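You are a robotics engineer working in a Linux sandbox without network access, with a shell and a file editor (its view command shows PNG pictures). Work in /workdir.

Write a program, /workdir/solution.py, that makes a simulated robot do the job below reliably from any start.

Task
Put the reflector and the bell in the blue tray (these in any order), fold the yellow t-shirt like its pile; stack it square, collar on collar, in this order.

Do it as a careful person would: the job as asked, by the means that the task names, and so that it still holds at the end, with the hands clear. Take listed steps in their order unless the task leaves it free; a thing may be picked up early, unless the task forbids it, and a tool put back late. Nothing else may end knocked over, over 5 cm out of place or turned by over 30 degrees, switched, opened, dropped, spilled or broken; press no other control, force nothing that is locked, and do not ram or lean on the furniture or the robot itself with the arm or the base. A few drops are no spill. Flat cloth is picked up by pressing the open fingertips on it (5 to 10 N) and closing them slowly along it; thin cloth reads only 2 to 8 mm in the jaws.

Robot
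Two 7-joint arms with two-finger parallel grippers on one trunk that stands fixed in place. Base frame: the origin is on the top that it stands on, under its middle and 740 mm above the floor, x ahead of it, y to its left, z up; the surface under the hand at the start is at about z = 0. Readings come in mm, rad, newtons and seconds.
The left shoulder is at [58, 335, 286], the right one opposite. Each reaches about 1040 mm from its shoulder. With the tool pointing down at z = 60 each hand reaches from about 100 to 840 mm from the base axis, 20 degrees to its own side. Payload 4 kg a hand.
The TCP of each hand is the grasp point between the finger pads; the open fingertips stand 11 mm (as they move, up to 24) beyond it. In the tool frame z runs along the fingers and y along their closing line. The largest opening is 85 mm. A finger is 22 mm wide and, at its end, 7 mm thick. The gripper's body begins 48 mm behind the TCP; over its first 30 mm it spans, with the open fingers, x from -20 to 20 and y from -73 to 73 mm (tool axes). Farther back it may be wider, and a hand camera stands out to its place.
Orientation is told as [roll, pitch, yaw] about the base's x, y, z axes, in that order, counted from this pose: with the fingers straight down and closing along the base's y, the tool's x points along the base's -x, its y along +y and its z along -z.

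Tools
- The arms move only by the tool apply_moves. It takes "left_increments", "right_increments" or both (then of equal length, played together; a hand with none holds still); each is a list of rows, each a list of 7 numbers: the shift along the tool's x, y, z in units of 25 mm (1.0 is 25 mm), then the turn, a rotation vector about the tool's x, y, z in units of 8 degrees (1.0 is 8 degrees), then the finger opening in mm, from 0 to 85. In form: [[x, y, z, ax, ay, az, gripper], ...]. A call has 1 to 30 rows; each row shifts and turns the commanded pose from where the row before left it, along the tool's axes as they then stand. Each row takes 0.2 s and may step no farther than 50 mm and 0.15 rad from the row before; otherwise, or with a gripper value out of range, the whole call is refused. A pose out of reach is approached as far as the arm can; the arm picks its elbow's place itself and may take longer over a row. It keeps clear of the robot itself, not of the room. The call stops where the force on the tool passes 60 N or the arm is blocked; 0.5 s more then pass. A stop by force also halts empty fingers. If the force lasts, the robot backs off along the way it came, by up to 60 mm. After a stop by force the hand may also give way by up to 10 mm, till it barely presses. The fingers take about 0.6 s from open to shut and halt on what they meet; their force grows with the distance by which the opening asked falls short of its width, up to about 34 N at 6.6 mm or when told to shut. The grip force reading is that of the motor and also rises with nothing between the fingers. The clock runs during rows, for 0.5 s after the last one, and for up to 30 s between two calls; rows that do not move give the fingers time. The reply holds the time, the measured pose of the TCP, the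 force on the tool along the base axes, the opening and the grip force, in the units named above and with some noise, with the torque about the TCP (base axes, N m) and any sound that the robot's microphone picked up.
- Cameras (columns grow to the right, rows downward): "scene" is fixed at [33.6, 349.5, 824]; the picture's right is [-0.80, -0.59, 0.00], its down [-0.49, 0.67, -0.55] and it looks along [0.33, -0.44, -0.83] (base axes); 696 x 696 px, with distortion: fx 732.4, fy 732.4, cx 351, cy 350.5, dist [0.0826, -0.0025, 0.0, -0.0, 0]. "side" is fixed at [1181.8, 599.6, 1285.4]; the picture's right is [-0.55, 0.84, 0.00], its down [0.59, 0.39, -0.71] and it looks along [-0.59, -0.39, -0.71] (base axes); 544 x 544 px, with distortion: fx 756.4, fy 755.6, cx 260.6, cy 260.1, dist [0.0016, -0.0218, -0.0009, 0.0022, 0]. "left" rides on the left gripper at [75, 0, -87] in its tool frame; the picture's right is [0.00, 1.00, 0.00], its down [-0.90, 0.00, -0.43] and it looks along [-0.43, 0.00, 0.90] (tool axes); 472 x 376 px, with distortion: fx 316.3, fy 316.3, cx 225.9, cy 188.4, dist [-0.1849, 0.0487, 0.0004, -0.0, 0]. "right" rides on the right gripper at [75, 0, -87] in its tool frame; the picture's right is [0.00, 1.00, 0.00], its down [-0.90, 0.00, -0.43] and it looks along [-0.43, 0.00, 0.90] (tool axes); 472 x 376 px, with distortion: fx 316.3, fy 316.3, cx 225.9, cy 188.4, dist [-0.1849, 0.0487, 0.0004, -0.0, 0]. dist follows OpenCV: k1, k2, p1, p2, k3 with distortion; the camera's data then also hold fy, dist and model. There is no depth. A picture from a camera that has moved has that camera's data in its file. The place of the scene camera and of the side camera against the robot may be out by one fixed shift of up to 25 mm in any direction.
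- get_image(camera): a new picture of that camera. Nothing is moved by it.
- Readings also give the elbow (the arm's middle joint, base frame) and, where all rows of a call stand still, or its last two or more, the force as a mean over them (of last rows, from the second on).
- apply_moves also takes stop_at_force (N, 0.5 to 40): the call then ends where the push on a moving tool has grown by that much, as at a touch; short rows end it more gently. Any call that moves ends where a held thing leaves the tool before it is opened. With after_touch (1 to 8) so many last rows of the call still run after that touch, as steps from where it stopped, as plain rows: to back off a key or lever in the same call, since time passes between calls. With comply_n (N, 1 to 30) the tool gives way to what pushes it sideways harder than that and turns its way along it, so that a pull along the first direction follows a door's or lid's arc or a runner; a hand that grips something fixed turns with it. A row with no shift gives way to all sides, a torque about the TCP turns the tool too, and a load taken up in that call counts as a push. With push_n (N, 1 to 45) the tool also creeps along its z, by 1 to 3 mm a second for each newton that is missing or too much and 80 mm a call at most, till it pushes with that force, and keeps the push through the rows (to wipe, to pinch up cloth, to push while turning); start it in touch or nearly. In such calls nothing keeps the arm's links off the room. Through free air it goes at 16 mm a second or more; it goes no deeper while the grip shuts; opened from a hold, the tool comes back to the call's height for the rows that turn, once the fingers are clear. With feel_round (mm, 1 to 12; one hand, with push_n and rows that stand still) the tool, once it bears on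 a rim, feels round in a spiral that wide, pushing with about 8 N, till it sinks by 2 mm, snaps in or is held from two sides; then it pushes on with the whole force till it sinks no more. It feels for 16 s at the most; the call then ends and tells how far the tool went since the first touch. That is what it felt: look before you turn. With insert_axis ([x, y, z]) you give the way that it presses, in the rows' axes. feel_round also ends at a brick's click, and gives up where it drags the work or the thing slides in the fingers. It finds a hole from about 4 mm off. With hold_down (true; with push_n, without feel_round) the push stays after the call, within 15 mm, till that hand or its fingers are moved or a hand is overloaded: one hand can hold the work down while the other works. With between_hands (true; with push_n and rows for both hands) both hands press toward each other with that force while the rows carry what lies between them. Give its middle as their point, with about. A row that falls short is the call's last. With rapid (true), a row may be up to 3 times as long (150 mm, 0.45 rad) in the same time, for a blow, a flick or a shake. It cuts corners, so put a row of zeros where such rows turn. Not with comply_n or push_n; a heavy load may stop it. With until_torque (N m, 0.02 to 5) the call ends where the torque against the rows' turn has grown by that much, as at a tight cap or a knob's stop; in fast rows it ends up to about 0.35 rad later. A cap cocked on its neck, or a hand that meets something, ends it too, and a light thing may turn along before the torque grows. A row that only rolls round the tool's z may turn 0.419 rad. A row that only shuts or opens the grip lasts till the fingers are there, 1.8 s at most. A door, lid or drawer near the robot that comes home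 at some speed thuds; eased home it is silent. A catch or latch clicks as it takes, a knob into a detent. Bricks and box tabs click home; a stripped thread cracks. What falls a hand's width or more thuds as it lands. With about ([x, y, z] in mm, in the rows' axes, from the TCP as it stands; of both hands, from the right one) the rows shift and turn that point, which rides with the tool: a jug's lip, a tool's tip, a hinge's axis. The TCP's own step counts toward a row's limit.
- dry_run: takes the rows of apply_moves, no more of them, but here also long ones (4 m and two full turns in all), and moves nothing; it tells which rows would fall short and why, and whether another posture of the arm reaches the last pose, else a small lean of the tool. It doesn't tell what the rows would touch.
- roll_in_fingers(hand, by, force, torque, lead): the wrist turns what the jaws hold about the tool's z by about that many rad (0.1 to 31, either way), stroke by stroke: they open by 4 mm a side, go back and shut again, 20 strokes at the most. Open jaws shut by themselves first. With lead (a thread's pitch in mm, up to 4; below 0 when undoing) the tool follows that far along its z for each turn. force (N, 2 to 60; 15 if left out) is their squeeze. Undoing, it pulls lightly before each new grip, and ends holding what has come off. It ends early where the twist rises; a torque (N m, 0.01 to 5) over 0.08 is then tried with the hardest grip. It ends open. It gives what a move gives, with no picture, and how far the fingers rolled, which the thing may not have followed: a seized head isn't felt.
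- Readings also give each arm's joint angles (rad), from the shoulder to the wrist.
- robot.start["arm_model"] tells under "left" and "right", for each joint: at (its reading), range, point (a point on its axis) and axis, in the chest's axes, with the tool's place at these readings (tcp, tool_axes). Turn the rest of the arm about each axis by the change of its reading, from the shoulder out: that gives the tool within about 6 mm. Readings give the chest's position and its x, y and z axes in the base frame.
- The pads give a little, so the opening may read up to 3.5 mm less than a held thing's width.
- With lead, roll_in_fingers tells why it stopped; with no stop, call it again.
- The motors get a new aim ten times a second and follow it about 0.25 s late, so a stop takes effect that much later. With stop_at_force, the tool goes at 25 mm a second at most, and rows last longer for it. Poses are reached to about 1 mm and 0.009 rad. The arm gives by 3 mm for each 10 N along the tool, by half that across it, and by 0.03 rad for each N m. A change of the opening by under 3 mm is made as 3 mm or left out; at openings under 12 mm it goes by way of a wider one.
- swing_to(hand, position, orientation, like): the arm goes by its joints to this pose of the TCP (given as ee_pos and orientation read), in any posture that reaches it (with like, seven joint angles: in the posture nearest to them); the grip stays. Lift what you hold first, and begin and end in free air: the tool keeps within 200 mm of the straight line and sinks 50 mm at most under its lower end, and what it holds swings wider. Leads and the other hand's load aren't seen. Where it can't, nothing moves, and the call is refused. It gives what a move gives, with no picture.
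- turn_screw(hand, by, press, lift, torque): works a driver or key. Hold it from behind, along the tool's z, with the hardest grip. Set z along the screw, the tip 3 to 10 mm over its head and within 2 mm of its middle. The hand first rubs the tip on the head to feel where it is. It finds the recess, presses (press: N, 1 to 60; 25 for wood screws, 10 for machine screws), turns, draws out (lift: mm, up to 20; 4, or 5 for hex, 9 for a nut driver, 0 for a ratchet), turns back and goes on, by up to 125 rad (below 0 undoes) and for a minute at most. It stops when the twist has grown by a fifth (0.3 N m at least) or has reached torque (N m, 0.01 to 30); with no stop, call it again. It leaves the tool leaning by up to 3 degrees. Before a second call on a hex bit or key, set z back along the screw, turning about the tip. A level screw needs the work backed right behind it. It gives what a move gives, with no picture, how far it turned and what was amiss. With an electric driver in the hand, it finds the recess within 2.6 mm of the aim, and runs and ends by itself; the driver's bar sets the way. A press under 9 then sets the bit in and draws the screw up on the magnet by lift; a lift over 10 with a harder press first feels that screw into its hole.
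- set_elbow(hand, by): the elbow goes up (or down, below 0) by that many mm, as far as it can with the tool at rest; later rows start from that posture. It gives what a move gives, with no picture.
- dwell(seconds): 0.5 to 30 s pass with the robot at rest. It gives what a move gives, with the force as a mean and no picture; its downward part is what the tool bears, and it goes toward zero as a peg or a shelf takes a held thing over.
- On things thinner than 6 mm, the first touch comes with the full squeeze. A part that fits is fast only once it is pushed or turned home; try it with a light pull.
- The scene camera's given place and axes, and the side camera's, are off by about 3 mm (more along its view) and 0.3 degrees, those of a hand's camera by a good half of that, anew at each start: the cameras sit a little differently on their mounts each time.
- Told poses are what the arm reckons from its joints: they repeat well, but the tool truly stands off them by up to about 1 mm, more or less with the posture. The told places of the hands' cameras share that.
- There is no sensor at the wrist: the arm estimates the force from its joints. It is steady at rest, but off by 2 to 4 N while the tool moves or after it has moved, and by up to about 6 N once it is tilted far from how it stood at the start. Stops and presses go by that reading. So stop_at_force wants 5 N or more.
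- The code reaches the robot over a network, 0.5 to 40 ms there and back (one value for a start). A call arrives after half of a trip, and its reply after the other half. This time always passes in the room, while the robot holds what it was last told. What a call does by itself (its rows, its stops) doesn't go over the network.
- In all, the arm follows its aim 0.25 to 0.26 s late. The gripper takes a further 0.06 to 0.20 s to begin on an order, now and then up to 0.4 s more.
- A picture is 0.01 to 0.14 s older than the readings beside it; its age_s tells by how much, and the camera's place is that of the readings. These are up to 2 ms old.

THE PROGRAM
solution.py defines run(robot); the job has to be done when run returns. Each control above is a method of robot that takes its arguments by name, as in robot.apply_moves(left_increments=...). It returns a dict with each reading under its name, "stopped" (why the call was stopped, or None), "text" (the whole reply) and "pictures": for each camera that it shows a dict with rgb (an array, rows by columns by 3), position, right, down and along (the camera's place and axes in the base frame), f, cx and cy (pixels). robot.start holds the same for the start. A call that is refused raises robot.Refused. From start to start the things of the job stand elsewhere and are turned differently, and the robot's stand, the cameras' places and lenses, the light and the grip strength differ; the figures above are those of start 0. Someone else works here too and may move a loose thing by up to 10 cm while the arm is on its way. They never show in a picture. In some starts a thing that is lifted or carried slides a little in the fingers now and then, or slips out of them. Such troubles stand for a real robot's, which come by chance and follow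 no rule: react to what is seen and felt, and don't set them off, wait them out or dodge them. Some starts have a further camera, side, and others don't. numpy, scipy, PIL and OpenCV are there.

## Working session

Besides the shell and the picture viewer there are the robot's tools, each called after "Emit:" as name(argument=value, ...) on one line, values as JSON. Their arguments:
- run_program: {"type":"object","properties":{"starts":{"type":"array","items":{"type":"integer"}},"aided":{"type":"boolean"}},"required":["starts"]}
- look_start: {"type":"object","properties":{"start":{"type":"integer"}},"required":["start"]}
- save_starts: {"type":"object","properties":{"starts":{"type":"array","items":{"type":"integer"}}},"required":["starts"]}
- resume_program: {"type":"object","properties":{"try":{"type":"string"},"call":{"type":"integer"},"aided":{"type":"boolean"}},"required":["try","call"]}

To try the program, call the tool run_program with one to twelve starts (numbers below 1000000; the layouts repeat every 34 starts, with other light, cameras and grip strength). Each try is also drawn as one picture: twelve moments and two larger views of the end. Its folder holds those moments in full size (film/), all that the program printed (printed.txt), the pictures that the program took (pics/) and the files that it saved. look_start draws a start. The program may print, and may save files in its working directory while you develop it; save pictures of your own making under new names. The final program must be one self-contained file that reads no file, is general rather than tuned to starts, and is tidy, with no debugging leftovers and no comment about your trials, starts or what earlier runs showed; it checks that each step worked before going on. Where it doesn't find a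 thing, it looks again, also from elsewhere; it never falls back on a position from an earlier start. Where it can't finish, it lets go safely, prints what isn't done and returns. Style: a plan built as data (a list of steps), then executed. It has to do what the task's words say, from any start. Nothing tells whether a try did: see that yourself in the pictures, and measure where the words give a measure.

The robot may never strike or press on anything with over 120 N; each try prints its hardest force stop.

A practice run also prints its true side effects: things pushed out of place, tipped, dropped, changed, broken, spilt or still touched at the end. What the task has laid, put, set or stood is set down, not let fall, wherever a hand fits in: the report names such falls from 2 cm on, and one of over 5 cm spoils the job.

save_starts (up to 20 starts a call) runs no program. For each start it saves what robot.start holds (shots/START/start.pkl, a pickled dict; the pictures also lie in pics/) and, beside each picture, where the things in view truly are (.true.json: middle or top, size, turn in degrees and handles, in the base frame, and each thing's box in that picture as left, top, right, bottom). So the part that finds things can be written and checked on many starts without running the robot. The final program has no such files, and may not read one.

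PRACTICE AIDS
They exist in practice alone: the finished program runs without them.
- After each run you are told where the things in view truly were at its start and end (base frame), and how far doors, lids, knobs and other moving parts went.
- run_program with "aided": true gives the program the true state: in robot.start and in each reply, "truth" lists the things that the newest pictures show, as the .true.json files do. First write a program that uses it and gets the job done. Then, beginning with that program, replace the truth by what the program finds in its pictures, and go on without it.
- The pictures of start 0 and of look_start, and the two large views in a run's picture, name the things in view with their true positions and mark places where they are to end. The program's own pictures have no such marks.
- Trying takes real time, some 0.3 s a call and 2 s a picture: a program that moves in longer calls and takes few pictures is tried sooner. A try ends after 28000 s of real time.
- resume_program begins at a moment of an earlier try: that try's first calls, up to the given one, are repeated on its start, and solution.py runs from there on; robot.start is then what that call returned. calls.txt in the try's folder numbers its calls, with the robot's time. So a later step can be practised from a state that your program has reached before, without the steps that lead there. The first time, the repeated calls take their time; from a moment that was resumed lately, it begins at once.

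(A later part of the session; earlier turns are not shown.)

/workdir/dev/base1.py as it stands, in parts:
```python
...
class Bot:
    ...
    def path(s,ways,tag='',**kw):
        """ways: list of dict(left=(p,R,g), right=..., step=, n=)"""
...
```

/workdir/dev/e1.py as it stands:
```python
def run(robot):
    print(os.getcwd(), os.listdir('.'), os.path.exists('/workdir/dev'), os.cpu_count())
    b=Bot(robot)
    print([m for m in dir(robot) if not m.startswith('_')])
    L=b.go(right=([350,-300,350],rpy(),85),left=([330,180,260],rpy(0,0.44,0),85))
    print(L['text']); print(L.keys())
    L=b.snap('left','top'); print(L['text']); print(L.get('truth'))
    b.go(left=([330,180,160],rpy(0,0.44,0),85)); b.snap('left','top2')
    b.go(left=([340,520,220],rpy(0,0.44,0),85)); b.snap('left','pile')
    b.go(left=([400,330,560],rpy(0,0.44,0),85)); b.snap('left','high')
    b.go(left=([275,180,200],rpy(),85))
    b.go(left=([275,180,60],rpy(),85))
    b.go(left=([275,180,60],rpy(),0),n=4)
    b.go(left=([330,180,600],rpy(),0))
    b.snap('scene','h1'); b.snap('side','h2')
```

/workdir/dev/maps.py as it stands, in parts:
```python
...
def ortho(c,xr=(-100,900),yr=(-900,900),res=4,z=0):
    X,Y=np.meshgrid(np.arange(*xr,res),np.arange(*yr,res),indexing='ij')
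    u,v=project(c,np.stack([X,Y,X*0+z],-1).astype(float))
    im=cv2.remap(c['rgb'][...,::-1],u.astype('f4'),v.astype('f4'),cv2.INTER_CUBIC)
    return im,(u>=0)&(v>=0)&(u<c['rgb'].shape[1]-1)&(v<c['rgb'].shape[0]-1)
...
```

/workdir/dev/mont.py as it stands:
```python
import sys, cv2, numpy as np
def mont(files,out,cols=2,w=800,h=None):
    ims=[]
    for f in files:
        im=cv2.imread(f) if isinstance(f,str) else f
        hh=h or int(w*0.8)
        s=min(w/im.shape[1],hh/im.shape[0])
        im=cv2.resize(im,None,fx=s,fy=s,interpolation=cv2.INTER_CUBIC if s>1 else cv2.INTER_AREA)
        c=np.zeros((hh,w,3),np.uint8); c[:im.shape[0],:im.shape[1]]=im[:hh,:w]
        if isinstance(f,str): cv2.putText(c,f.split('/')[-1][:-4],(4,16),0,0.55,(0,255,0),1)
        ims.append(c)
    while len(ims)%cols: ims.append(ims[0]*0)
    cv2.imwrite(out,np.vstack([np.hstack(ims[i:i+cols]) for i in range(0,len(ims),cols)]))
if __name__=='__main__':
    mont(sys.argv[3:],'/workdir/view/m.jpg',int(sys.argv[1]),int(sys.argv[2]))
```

Emit:
run_program(starts=[14,16,1,10], aided=true)

```text
start 14: the program ran to its end; ended at 50 s after 26 calls; force stops 0; side effects: none; picture: runs/007_start14/film.png
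truly, at the start (base frame, mm): reflector middle [413.0, -133.0, 12.0], turned 10.0 degrees; club tray top [315.0, -335.0, 4.0], turned 90.0 degrees; bell middle [407.0, -455.0, 18.0], turned -19.0 degrees; yellow t-shirt middle [456.0, 58.0, 32.0], its own corners (two of the hem, then the upper outer ends) [[535.0, 97.0, 2.0], [471.0, 60.0, 2.0], [378.0, 134.0, 1.0], [537.0, 8.0, 1.0]], the middle of its top edge [366.0, 49.0, 2.0], 21% lying open; blue tray middle [315.0, -335.0, 18.0], turned 90.0 degrees
truly, at the end (base frame, mm): reflector middle [413.0, -133.0, 12.0], turned 10.0 degrees; club tray top [315.0, -335.0, 4.0], turned 90.0 degrees; bell middle [407.0, -455.0, 18.0], turned -19.0 degrees; yellow t-shirt middle [314.0, 124.0, 7.0], its own corners (two of the hem, then the upper outer ends) [[173.0, -84.0, 13.0], [164.0, 201.0, 6.0], [333.0, 242.0, 1.0], [474.0, -46.0, 15.0]], the middle of its top edge [491.0, 198.0, 2.0], 73% lying open; blue tray middle [315.0, -335.0, 18.0], turned 90.0 degrees; folded yellow t-shirt middle [290.0, 379.0, 31.0], turned 100.0 degrees
0.0, 258.0, 300.0], [539.0, -131.0, 305.0]], 'lies_open': 0.19, 'neck': [535.0, 50.0, 179.0]}
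lay 16 rows t 24.3 (+4.2) real 62.9 None [('l', [280.2, 270.3, 119.9], [-2.1, 0.7, -0.1], 40.1), ('r', [280.6, -148.8, 120.9], [-0.6, -1.0, -0.5], 40.5)]
look 11 rows t 27.0 (+2.7) real 4.2 None [('l', [419.6, 118.9, 379.8], [-1.2, 1.6, 0.1], 85.3), ('r', [450.5, -330.5, 299.4], [0.1, -1.9, 1.7], 85.3)]
{'name': 'yellow t-shirt', 'centre': [347.0, 39.0, 9.0], 'corners': [[255.0, 271.0, 9.0], [257.0, -156.0, 3.0], [522.0, -130.0, 9.0], [484.0, 190.0, 15.0]], 'top_z': 34.0, 'own_corners': [[522.0, -130.0, 9.0], [464.0, 148.0, 1.0], [262.0, 259.0, 7.0], [260.0, -133.0, 13.0]], 'lies_open': 0.61, 'neck': [369.0, 44.0, 2.0]}
aside 11 rows t 29.9 (+2.9) real 2.7 None [('l', [451.1, 219.8, 249.9], [-0.8, -0.4, -0.8], 36.4)]
over 6 rows t 32.4 (+2.5) real 2.6 None [('l', [463.9, 148.2, 140.1], [0.1, 0.1, 0.5], 36.4), ('r', [523.3, -131.2, 141.9], [0.4, 0.8, -0.4], 35.7)]
down 6 rows t 34.9 (+2.5) real 16.2 None [('l', [463.4, 148.0, 27.2], [-0.1, 1.3, 2.1], 36.7), ('r', [522.3, -129.0, 25.7], [0.8, -1.6, 3.5], 36.0)]
shut 6 rows t 36.6 (+1.7) real 17.8 None [('l', [465.6, 146.6, 28.3], [-0.1, 0.3, 8.0], 6.5), ('r', [521.7, -128.8, 26.7], [-0.1, -0.5, 4.1], 2.4)]
lift2 11 rows t 39.5 (+2.9) real 31.3 None [('l', [430.8, 201.4, 437.2], [-0.5, 0.3, -1.6], 6.1), ('r', [430.9, -77.8, 437.9], [-0.5, 0.0, 1.5], 2.4)]
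{'name': 'yellow t-shirt', 'centre': [432.0, 117.0, 242.0], 'corners': [[395.0, 272.0, 152.0], [434.0, -81.0, 419.0], [434.0, -81.0, 419.0], [484.0, 242.0, 101.0]], 'top_z': 430.0, 'own_corners': [[434.0, -81.0, 419.0], [434.0, 200.0, 409.0], [407.0, 229.0, 140.0], [440.0, -50.0, 86.0]], 'lies_open': 0.13, 'neck': [430.0, 186.0, 61.0]}
lay2 25 rows t 45.5 (+6.0) real 53.2 None [('l', [199.4, 201.3, 129.9], [-1.5, 1.4, 0.4], 40.1), ('r', [201.2, -79.8, 129.5], [0.7, -0.1, -1.4], 40.5)]
look 11 rows t 48.2 (+2.7) real 6.5 None [('l', [421.6, 118.6, 378.5], [-1.4, 0.1, -0.2], 85.3), ('r', [450.4, -330.4, 300.3], [0.4, 0.0, 1.2], 85.3)]
{'name': 'yellow t-shirt', 'centre': [314.0, 124.0, 7.0], 'corners': [[156.0, 245.0, 11.0], [161.0, -74.0, 4.0], [480.0, -52.0, 7.0], [488.0, 249.0, 2.0]], 'top_z': 33.0, 'own_corners': [[173.0, -84.0, 13.0], [164.0, 201.0, 6.0], [333.0, 242.0, 1.0], [474.0, -46.0, 15.0]], 'lies_open': 0.73, 'neck': [491.0, 198.0, 2.0]}
look 5 rows t 49.8 (+1.6) real 1.5 None [('l', [380.3, 60.2, 329.3], [0.7, -0.2, -1.2], 85.3)]
wall 1798400549.5785801

start 16: the program ran to its end; ended at 12 s after 4 calls; force stops 0; side effects: none; picture: runs/007_start16/film.png
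truly, at the start (base frame, mm): reflector middle [380.0, -325.0, 12.0], turned -74.0 degrees; club tray top [315.0, -185.0, 4.0], turned 90.0 degrees; bell middle [508.0, -296.0, 18.0], turned 152.0 degrees; yellow t-shirt middle [340.0, 179.0, 32.0], its own corners (two of the hem, then the upper outer ends) [[427.0, 198.0, 2.0], [356.0, 177.0, 2.0], [283.0, 272.0, 1.0], [408.0, 111.0, 1.0]], the middle of its top edge [251.0, 192.0, 2.0], 21% lying open; blue tray middle [315.0, -185.0, 18.0], turned 90.0 degrees
truly, at the end (base frame, mm): reflector middle [380.0, -325.0, 12.0], turned -74.0 degrees; club tray top [315.0, -185.0, 4.0], turned 90.0 degrees; bell middle [508.0, -296.0, 18.0], turned 152.0 degrees; yellow t-shirt middle [340.0, 179.0, 32.0], its own corners (two of the hem, then the upper outer ends) [[427.0, 198.0, 2.0], [356.0, 177.0, 2.0], [283.0, 272.0, 1.0], [408.0, 111.0, 1.0]], the middle of its top edge [251.0, 192.0, 2.0], 21% lying open; blue tray middle [315.0, -185.0, 18.0], turned 90.0 degrees; folded yellow t-shirt middle [427.0, 536.0, 31.0], turned 96.0 degrees; folded yellow t-shirt middle [425.0, 541.0, 10.0], turned 93.0 degrees
wall 1798400262.8899522
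swing 4.0 real 3.9 [450.3, -299.8, 280.0] [-0.059, 0.236, -0.164, 1.682, 0.037, 1.227, 1.456]
swing 8.1 real 4.2 [449.9, 330.2, 279.9] [-0.169, 0.236, -0.209, 1.684, 0.052, 1.227, 1.168]
over 10 rows t 10.9 (+2.8) real 3.5 None [('l', [280.1, 274.6, 139.6], [-0.3, 1.7, 1.6], 36.3), ('r', [416.1, 99.7, 139.0], [1.9, 1.2, 0.3], 36.3)]
down 6 rows t 12.0 (+1.1) real 1.3 None [('l', [280.3, 274.8, 136.9], [0.3, 1.3, 1.4], 36.3), ('r', [415.7, 99.3, 105.4], [3.0, 0.0, 0.9], 36.3)]
time: 12.0
left_ee_pos: [280.3, 274.8, 136.9]
left_orientation: [0.002, 0.208, 2.227]
left_ft_force: [0.3, 1.3, 1.4]
left_torque: [-0.15, -0.04, -0.03]
left_gripper_width: 36.3
left_grasp_force: 0.2
left_joint angles: [-0.435, 0.054, -0.464, 2.534, -0.323, 0.449, 1.171]
left_elbow: [75.9, 343.9, 706.1]
left hand out of reach, approached as far as the arm can: row 1 (row 1: joint 4 at its end (1 is at the shoulder); short by 31.0 mm and 0.0 rad)
right_ee_pos: [415.7, 99.3, 105.4]
right_orientation: [-0.002, 0.206, -0.911]
right_ft_force: [3.0, 0.0, 0.9]
right_torque: [0.03, 0.38, 0.22]
right_gripper_width: 36.3
right_grasp_force: 0.1
right_joint angles: [0.541, 0.808, -0.403, 1.412, 0.105, 0.934, 1.347]
right_elbow: [322.0, -179.2, 578.2]
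left joints allow a turn about the tool's z of: [4.189, -4.189]
right joints allow a turn about the tool's z of: [5.236, -2.269]
chest position: [-0.1, 0.1, 285.8]
chest axes: [[1.0, 0.0, 0.0], [0.0, 1.0, 0.0], [0.0, 0.0, 1.0]]

start 1: the program ran to its end; ended at 42 s after 17 calls; force stops 0; side effects: club tee is still touched; picture: runs/007_start1/film.png
truly, at the start (base frame, mm): reflector middle [384.0, -503.0, 12.0], turned 122.0 degrees; club tray top [444.0, -281.0, 4.0], turned 0.0 degrees; bell middle [561.0, -193.0, 18.0], turned 129.0 degrees; yellow t-shirt middle [393.0, -18.0, 32.0], its own corners (two of the hem, then the upper outer ends) [[470.0, 25.0, 2.0], [408.0, -15.0, 2.0], [311.0, 55.0, 1.0], [477.0, -63.0, 1.0]], the middle of its top edge [304.0, -31.0, 2.0], 21% lying open; blue tray middle [444.0, -281.0, 18.0], turned 0.0 degrees
truly, at the end (base frame, mm): reflector middle [384.0, -503.0, 12.0], turned 122.0 degrees; club tray top [444.0, -281.0, 4.0], turned 0.0 degrees; bell middle [543.0, -199.0, 18.0], turned 133.0 degrees; yellow t-shirt middle [362.0, 14.0, 20.0], its own corners (two of the hem, then the upper outer ends) [[560.0, -112.0, 4.0], [456.0, 140.0, 85.0], [279.0, 235.0, 1.0], [272.0, -167.0, 21.0]], the middle of its top edge [380.0, 16.0, 2.0], 56% lying open; blue tray middle [444.0, -281.0, 18.0], turned 0.0 degrees; folded yellow t-shirt middle [345.0, 354.0, 31.0], turned 87.0 degrees; folded yellow t-shirt middle [347.0, 365.0, 10.0], turned 85.0 degrees
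: [[556.0, -161.0, 37.0], [563.0, 131.0, 18.0], [539.0, 221.0, 299.0], [540.0, -169.0, 309.0]], 'lies_open': 0.19, 'neck': [536.0, 10.0, 174.0]}
lay 16 rows t 30.0 (+4.2) real 56.4 None [('l', [280.0, 229.4, 119.8], [0.4, 0.3, -0.9], 40.0), ('r', [280.1, -189.2, 119.8], [-0.6, 0.4, 0.1], 40.3)]
look 11 rows t 32.7 (+2.7) real 3.1 None [('l', [421.1, 80.3, 380.4], [-1.5, 0.5, -0.9], 85.1), ('r', [450.9, -328.9, 300.0], [-0.6, -0.4, 0.6], 84.8)]
{'name': 'yellow t-shirt', 'centre': [351.0, -1.0, 9.0], 'corners': [[243.0, 218.0, 3.0], [261.0, -192.0, 3.0], [533.0, -170.0, 6.0], [477.0, 148.0, 10.0]], 'top_z': 32.0, 'own_corners': [[533.0, -170.0, 6.0], [461.0, 123.0, 2.0], [272.0, 225.0, 4.0], [262.0, -172.0, 10.0]], 'lies_open': 0.61, 'neck': [368.0, 6.0, 2.0]}
aside 11 rows t 35.5 (+2.8) real 3.2 None [('l', [449.2, 180.7, 249.2], [-1.5, 0.2, 1.2], 36.5)]
over 6 rows t 38.1 (+2.6) real 2.6 None [('l', [460.7, 122.2, 141.4], [-0.7, -0.3, 0.3], 36.5), ('r', [533.8, -170.4, 140.3], [-0.4, -0.8, 0.8], 35.8)]
down 6 rows t 39.8 (+1.7) real 11.8 None [('l', [461.8, 122.8, 26.6], [0.3, 0.2, 3.7], 36.5), ('r', [533.8, -169.0, 28.7], [-1.7, 1.1, 8.2], 36.5)]
shut 6 rows t 41.5 (+1.7) real 20.4 None [('l', [462.7, 122.3, 28.3], [1.7, 0.5, 5.6], 7.0), ('r', [535.8, -168.9, 29.5], [2.5, 1.0, 11.8], 0.0)]
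lift2 11 rows t 42.5 (+1.0) real 10.1 stopped in row 3 (right hand): the held thing left the tool; the commanded pose is now the measured one [('l', [456.1, 135.4, 105.1], [-0.2, -1.0, -0.1], 7.0), ('r', [508.5, -160.8, 104.0], [-0.3, 0.4, 1.4], 0.0)]
time: 42.5
left_ee_pos: [456.1, 135.4, 105.1]
left_orientation: [0.004, 0.0, 1.566]
left_ft_force: [-0.2, -1.0, -0.1]
left_torque: [0.17, -0.02, -0.05]
left_gripper_width: 7.0
left_grasp_force: 24.3
left_joint angles: [0.192, 0.602, -0.384, 1.803, 0.298, 0.796, 0.85]
left_elbow: [293.1, 290.9, 633.8]
right_ee_pos: [508.5, -160.8, 104.0]
right_orientation: [-0.012, 0.002, -1.574]
right_ft_force: [-0.3, 0.4, 1.4]
right_torque: [0.19, -0.1, -0.02]
right_gripper_width: 0.0
right_grasp_force: 25.8
right_joint angles: [0.288, 0.641, -0.101, 1.669, 0.072, 0.846, 1.15]
right_elbow: [302.0, -264.1, 624.0]
left joints allow a turn about the tool's z of: [2.967, -5.236]
right joints allow a turn about the tool's z of: [5.236, -2.793]
chest position: [0.0, 0.1, 285.8]
chest axes: [[1.0, 0.0, 0.0], [0.0, 1.0, 0.0], [0.0, 0.0, 1.0]]
stopped in row 3 (right hand): the held thing left the tool; the commanded pose is now the measured one

start 10: the program ran to its end; ended at 21 s after 6 calls; force stops 0; side effects: club tee is still touched; picture: runs/007_start10/film.png
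truly, at the start (base frame, mm): reflector middle [482.0, -165.0, 12.0], turned 126.0 degrees; club tray top [315.0, -185.0, 4.0], turned 90.0 degrees; bell middle [427.0, -360.0, 18.0], turned 93.0 degrees; yellow t-shirt middle [396.0, 88.0, 32.0], its own corners (two of the hem, then the upper outer ends) [[473.0, 131.0, 2.0], [411.0, 91.0, 2.0], [314.0, 160.0, 1.0], [480.0, 43.0, 1.0]], the middle of its top edge [307.0, 74.0, 2.0], 21% lying open; blue tray middle [315.0, -185.0, 18.0], turned 90.0 degrees
truly, at the end (base frame, mm): reflector middle [482.0, -165.0, 12.0], turned 126.0 degrees; club tray top [315.0, -185.0, 4.0], turned 90.0 degrees; bell middle [427.0, -360.0, 18.0], turned 93.0 degrees; yellow t-shirt middle [471.0, 94.0, 109.0], its own corners (two of the hem, then the upper outer ends) [[495.0, 81.0, 2.0], [445.0, 147.0, 5.0], [447.0, 241.0, 199.0], [479.0, -55.0, 194.0]], the middle of its top edge [434.0, 102.0, 46.0], 19% lying open; blue tray middle [315.0, -185.0, 18.0], turned 90.0 degrees; folded yellow t-shirt middle [389.0, 555.0, 31.0], turned 63.0 degrees; folded yellow t-shirt middle [396.0, 557.0, 10.0], turned 60.0 degrees
wall 1798400264.0780702
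swing 6.0 real 6.5 [450.5, -299.6, 279.9] [-0.037, 0.234, -0.14, 1.684, 0.035, 1.225, 1.463]
swing 10.6 real 4.7 [450.0, 330.7, 280.0] [-0.127, 0.234, -0.152, 1.684, 0.035, 1.229, 1.196]
over 9 rows t 13.2 (+2.6) real 3.1 None [('l', [311.5, 161.4, 138.6], [0.6, -0.1, 1.4], 36.7), ('r', [492.1, 35.2, 140.2], [-1.3, -1.3, 0.1], 36.5)]
down 6 rows t 15.0 (+1.8) real 10.1 None [('l', [311.6, 162.0, 26.8], [-0.4, 0.3, 4.3], 36.7), ('r', [490.5, 34.1, 26.0], [0.9, 1.7, 3.0], 36.5)]
shut 6 rows t 16.7 (+1.7) real 16.8 None [('l', [310.6, 161.7, 27.5], [0.1, -0.7, 6.3], 2.9), ('r', [491.6, 34.5, 26.4], [1.7, 1.8, 3.4], 2.9)]
lift 13 rows t 21.4 (+4.7) real 48.9 None [('l', [446.2, 245.3, 225.5], [-0.8, -0.4, -0.1], 2.9), ('r', [484.4, -47.4, 230.6], [1.9, 0.8, -0.5], 2.9)]
time: 21.4
left_ee_pos: [446.2, 245.3, 225.5]
left_orientation: [-0.016, 0.033, 1.733]
left_ft_force: [-0.8, -0.4, -0.1]
left_torque: [0.05, -0.09, -0.03]
left_gripper_width: 2.9
left_grasp_force: 22.4
left_joint angles: [-0.457, 1.368, -2.164, 1.796, -1.923, -2.051, 3.061]
left_elbow: [422.0, 524.8, 376.0]
left hand out of reach, approached as far as the arm can: row 9 (row 9: joint 6, 7 at its end (1 is at the shoulder); short by 8.0 mm and 0.035 rad)
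right_ee_pos: [484.4, -47.4, 230.6]
right_orientation: [-0.016, 0.028, -1.436]
right_ft_force: [1.9, 0.8, -0.5]
right_torque: [-0.17, 0.17, -0.02]
right_gripper_width: 2.9
right_grasp_force: 18.7
right_joint angles: [0.457, 0.546, -0.182, 1.379, 0.065, 1.225, 1.072]
right_elbow: [258.0, -239.1, 645.9]
left joints allow a turn about the tool's z of: [0.0, -6.283]
right joints allow a turn about the tool's z of: [4.887, -2.793]
chest position: [0.2, -0.1, 285.8]
chest axes: [[1.0, 0.0, 0.0], [0.0, 1.0, 0.0], [0.0, 0.0, 1.0]]
```

```bash
cd /workdir; grep -h wall runs/007*/printed.txt; R=runs/007_start14; head -9 $R/printed.txt | cut -c1-250; head -9 runs/007_start1/printed.txt | cut -c1-250; python3 dev/mont.py 3 640 $(ls $R/pics/*.png | tail -n +5 | grep -v scene) $(ls runs/007_start1/pics/*left.png | tail -1)  runs/007_start10/film/11*
```

```text
wall 1798400261.8970397
wall 1798400264.0780702
wall 1798400259.9272559
wall 1798400549.5785801
wall 1798400262.8899522
wall 1798400259.9272559
swing 5.6 real 5.8 [449.8, -300.2, 279.9] [-0.026, 0.234, -0.124, 1.682, 0.031, 1.229, 1.463]
swing 9.7 real 5.5 [450.3, 330.2, 280.1] [-0.113, 0.23, -0.134, 1.686, 0.031, 1.225, 1.196]
over 8 rows t 12.6 (+2.9) real 2.8 None [('l', [375.4, 136.1, 139.6], [-1.3, 0.8, 0.4], 36.4), ('r', [549.5, -0.2, 141.6], [-0.9, -0.9, -0.3], 36.7)]
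down 6 rows t 15.1 (+2.5) real 14.3 None [('l', [374.7, 136.3, 26.9], [0.3, -0.9, 2.9], 36.7), ('r', [547.3, -0.6, 25.6], [0.1, -2.0, 3.3], 36.7)]
shut 6 rows t 16.8 (+1.7) real 15.2 None [('l', [374.6, 134.9, 27.7], [-0.3, -2.0, 6.5], 3.1), ('r', [548.5, 0.5, 26.9], [1.3, -0.1, 3.1], 3.1)]
lift 13 rows t 20.1 (+3.3) real 31.8 None [('l', [539.4, 261.5, 327.1], [-1.0, 0.0, -0.6], 2.7), ('r', [539.2, -139.9, 327.6], [-0.4, 0.3, 0.9], 3.1)]
{'name': 'yellow t-shirt', 'centre': [547.0, 38.0, 206.0], 'corners': [[528.0, 268.0, 301.0], [539.0, -154.0, 315.0], [555.0, -148.0, 276.0], [540.0, 274.0, 307.0]], 'top_z': 319.0, 'own_corners': [[558.0, -123.0, 32.0], [568.0, 173.0, 17.0], [540.0,
lay 16 rows t 24.3 (+4.2) real 62.9 None [('l', [280.2, 270.3, 119.9], [-2.1, 0.7, -0.1], 40.1), ('r', [280.6, -148.8, 120.9], [-0.6, -1.0, -0.5], 40.5)]
wall 1798400261.8970397
swing 12.6 real 12.5 [449.5, -300.1, 280.0] [-0.056, 0.232, -0.161, 1.688, 0.04, 1.222, 1.456]
swing 16.7 real 5.5 [449.4, 330.3, 280.2] [-0.129, 0.23, -0.154, 1.688, 0.033, 1.225, 1.189]
over 8 rows t 19.0 (+2.3) real 2.6 None [('l', [307.3, 58.3, 139.0], [-0.2, -0.4, 2.0], 36.5), ('r', [488.5, -70.7, 139.6], [-0.2, -0.3, 1.1], 36.5)]
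down 6 rows t 20.7 (+1.7) real 9.9 None [('l', [309.0, 56.5, 26.9], [-0.5, -1.0, 3.8], 36.8), ('r', [488.5, -71.2, 25.8], [-0.5, 0.7, 3.1], 36.5)]
shut 6 rows t 22.5 (+1.8) real 16.4 None [('l', [308.7, 55.9, 27.9], [0.1, -1.7, 7.0], 2.9), ('r', [488.6, -71.4, 26.4], [-0.6, 0.9, 4.8], 3.5)]
lift 13 rows t 25.8 (+3.3) real 34.9 None [('l', [538.8, 220.9, 326.7], [-1.1, 0.5, -0.6], 2.9), ('r', [540.3, -178.8, 329.5], [-1.1, 1.9, -0.6], 3.5)]
{'name': 'yellow t-shirt', 'centre': [547.0, -2.0, 207.0], 'corners': [[511.0, 218.0, 300.0], [539.0, -191.0, 309.0], [553.0, -185.0, 284.0], [540.0, 236.0, 306.0]], 'top_z': 318.0, 'own_corners': [[556.0, -161.0, 37.0], [563.0, 131.0, 18.0], [539.0,
lay 16 rows t 30.0 (+4.2) real 56.4 None [('l', [280.0, 229.4, 119.8], [0.4, 0.3, -0.9], 40.0), ('r', [280.1, -189.2, 119.8], [-0.6, 0.4, 0.1], 40.3)]
```

View /workdir/view/m.jpg

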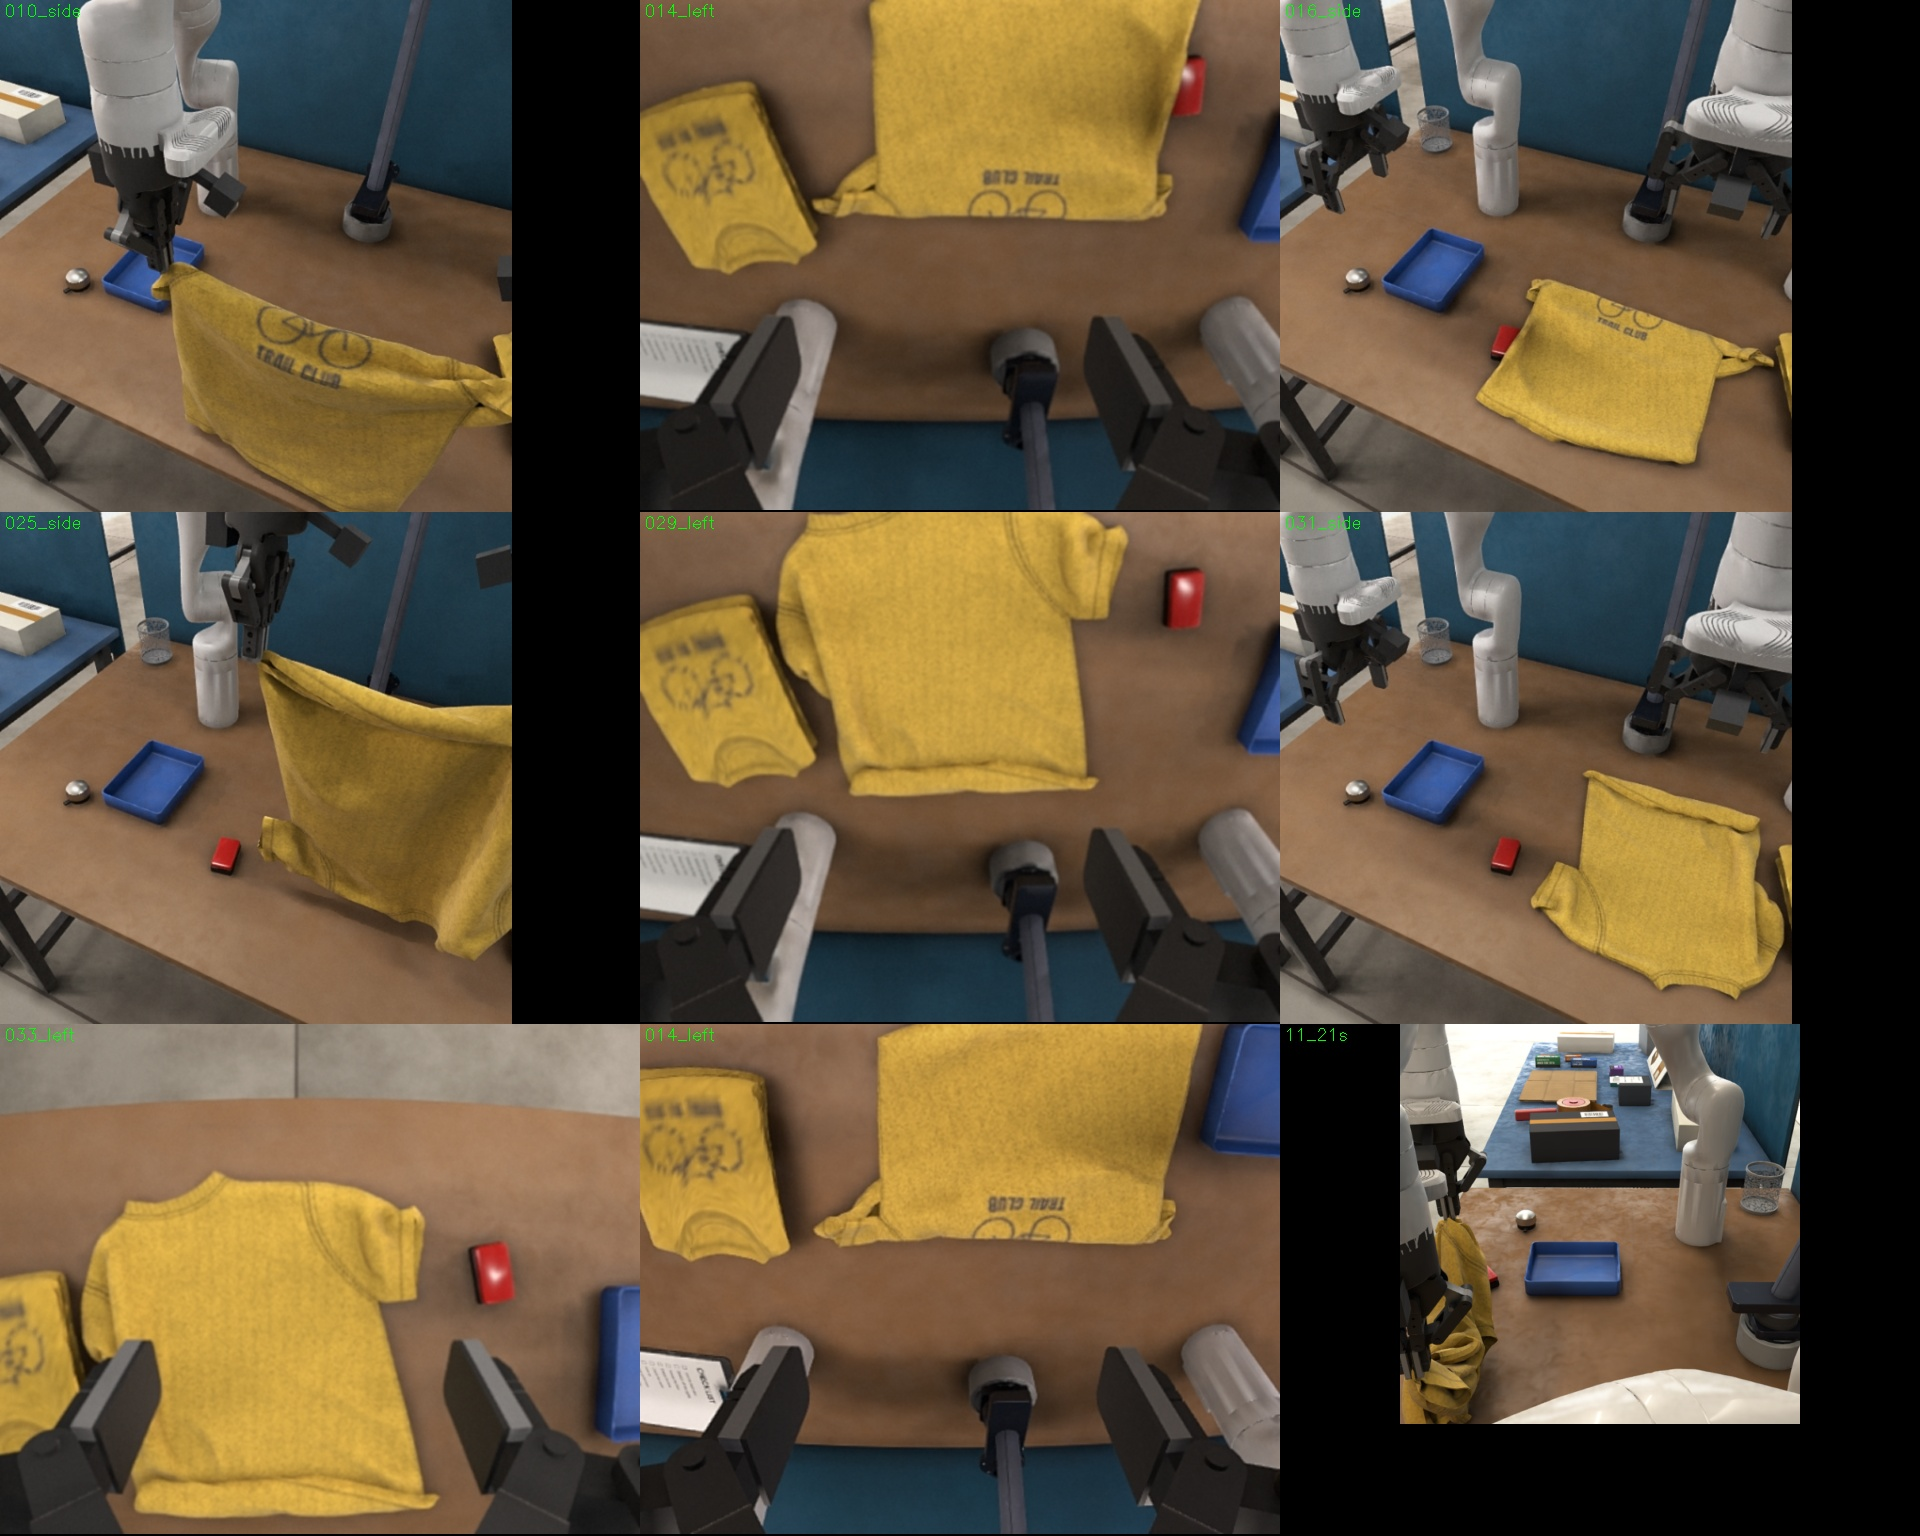

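```bash
cd /workdir; cat >> dev/mont.py <<'E'
E
cat > dev/util.py <<'E'
import json, cv2, numpy as np, sys
sys.path.insert(0,'/workdir/dev')
from maps import project, ortho
def load(f):
    c=json.load(open(f[:-4]+'.json')); c['rgb']=cv2.imread(f)[...,::-1].copy()
    for k in ('position','right','down','along','dist'): c[k]=np.array(c[k],float)
    return c
def grid(im,xr,yr,res,step=50):
    im=im.copy()
    for x in range(int(np.ceil(xr[0]/step))*step,xr[1],step):
        v=int((x-xr[0])/res); im[v,::4]=255; cv2.putText(im,str(x),(0,v-2),0,.4,(0,255,0),1)
    for y in range(int(np.ceil(yr[0]/step))*step,yr[1],step):
        u=int((y-yr[0])/res); im[::4,u]=255; cv2.putText(im,str(y),(u+2,10),0,.4,(0,255,0),1)
    return im
E
python3 - <<'E'
import sys; sys.path.insert(0,'dev')
from util import *
xr=(120,600);yr=(-140,340)
a=[grid(ortho(load(f'runs/007_start14/pics/{n}.png'),xr,yr,.55,3)[0],xr,yr,.55) for n in('033_left','031_side')]
cv2.imwrite('view/m.jpg',np.hstack(a))
E
```

```text
(no output)
```

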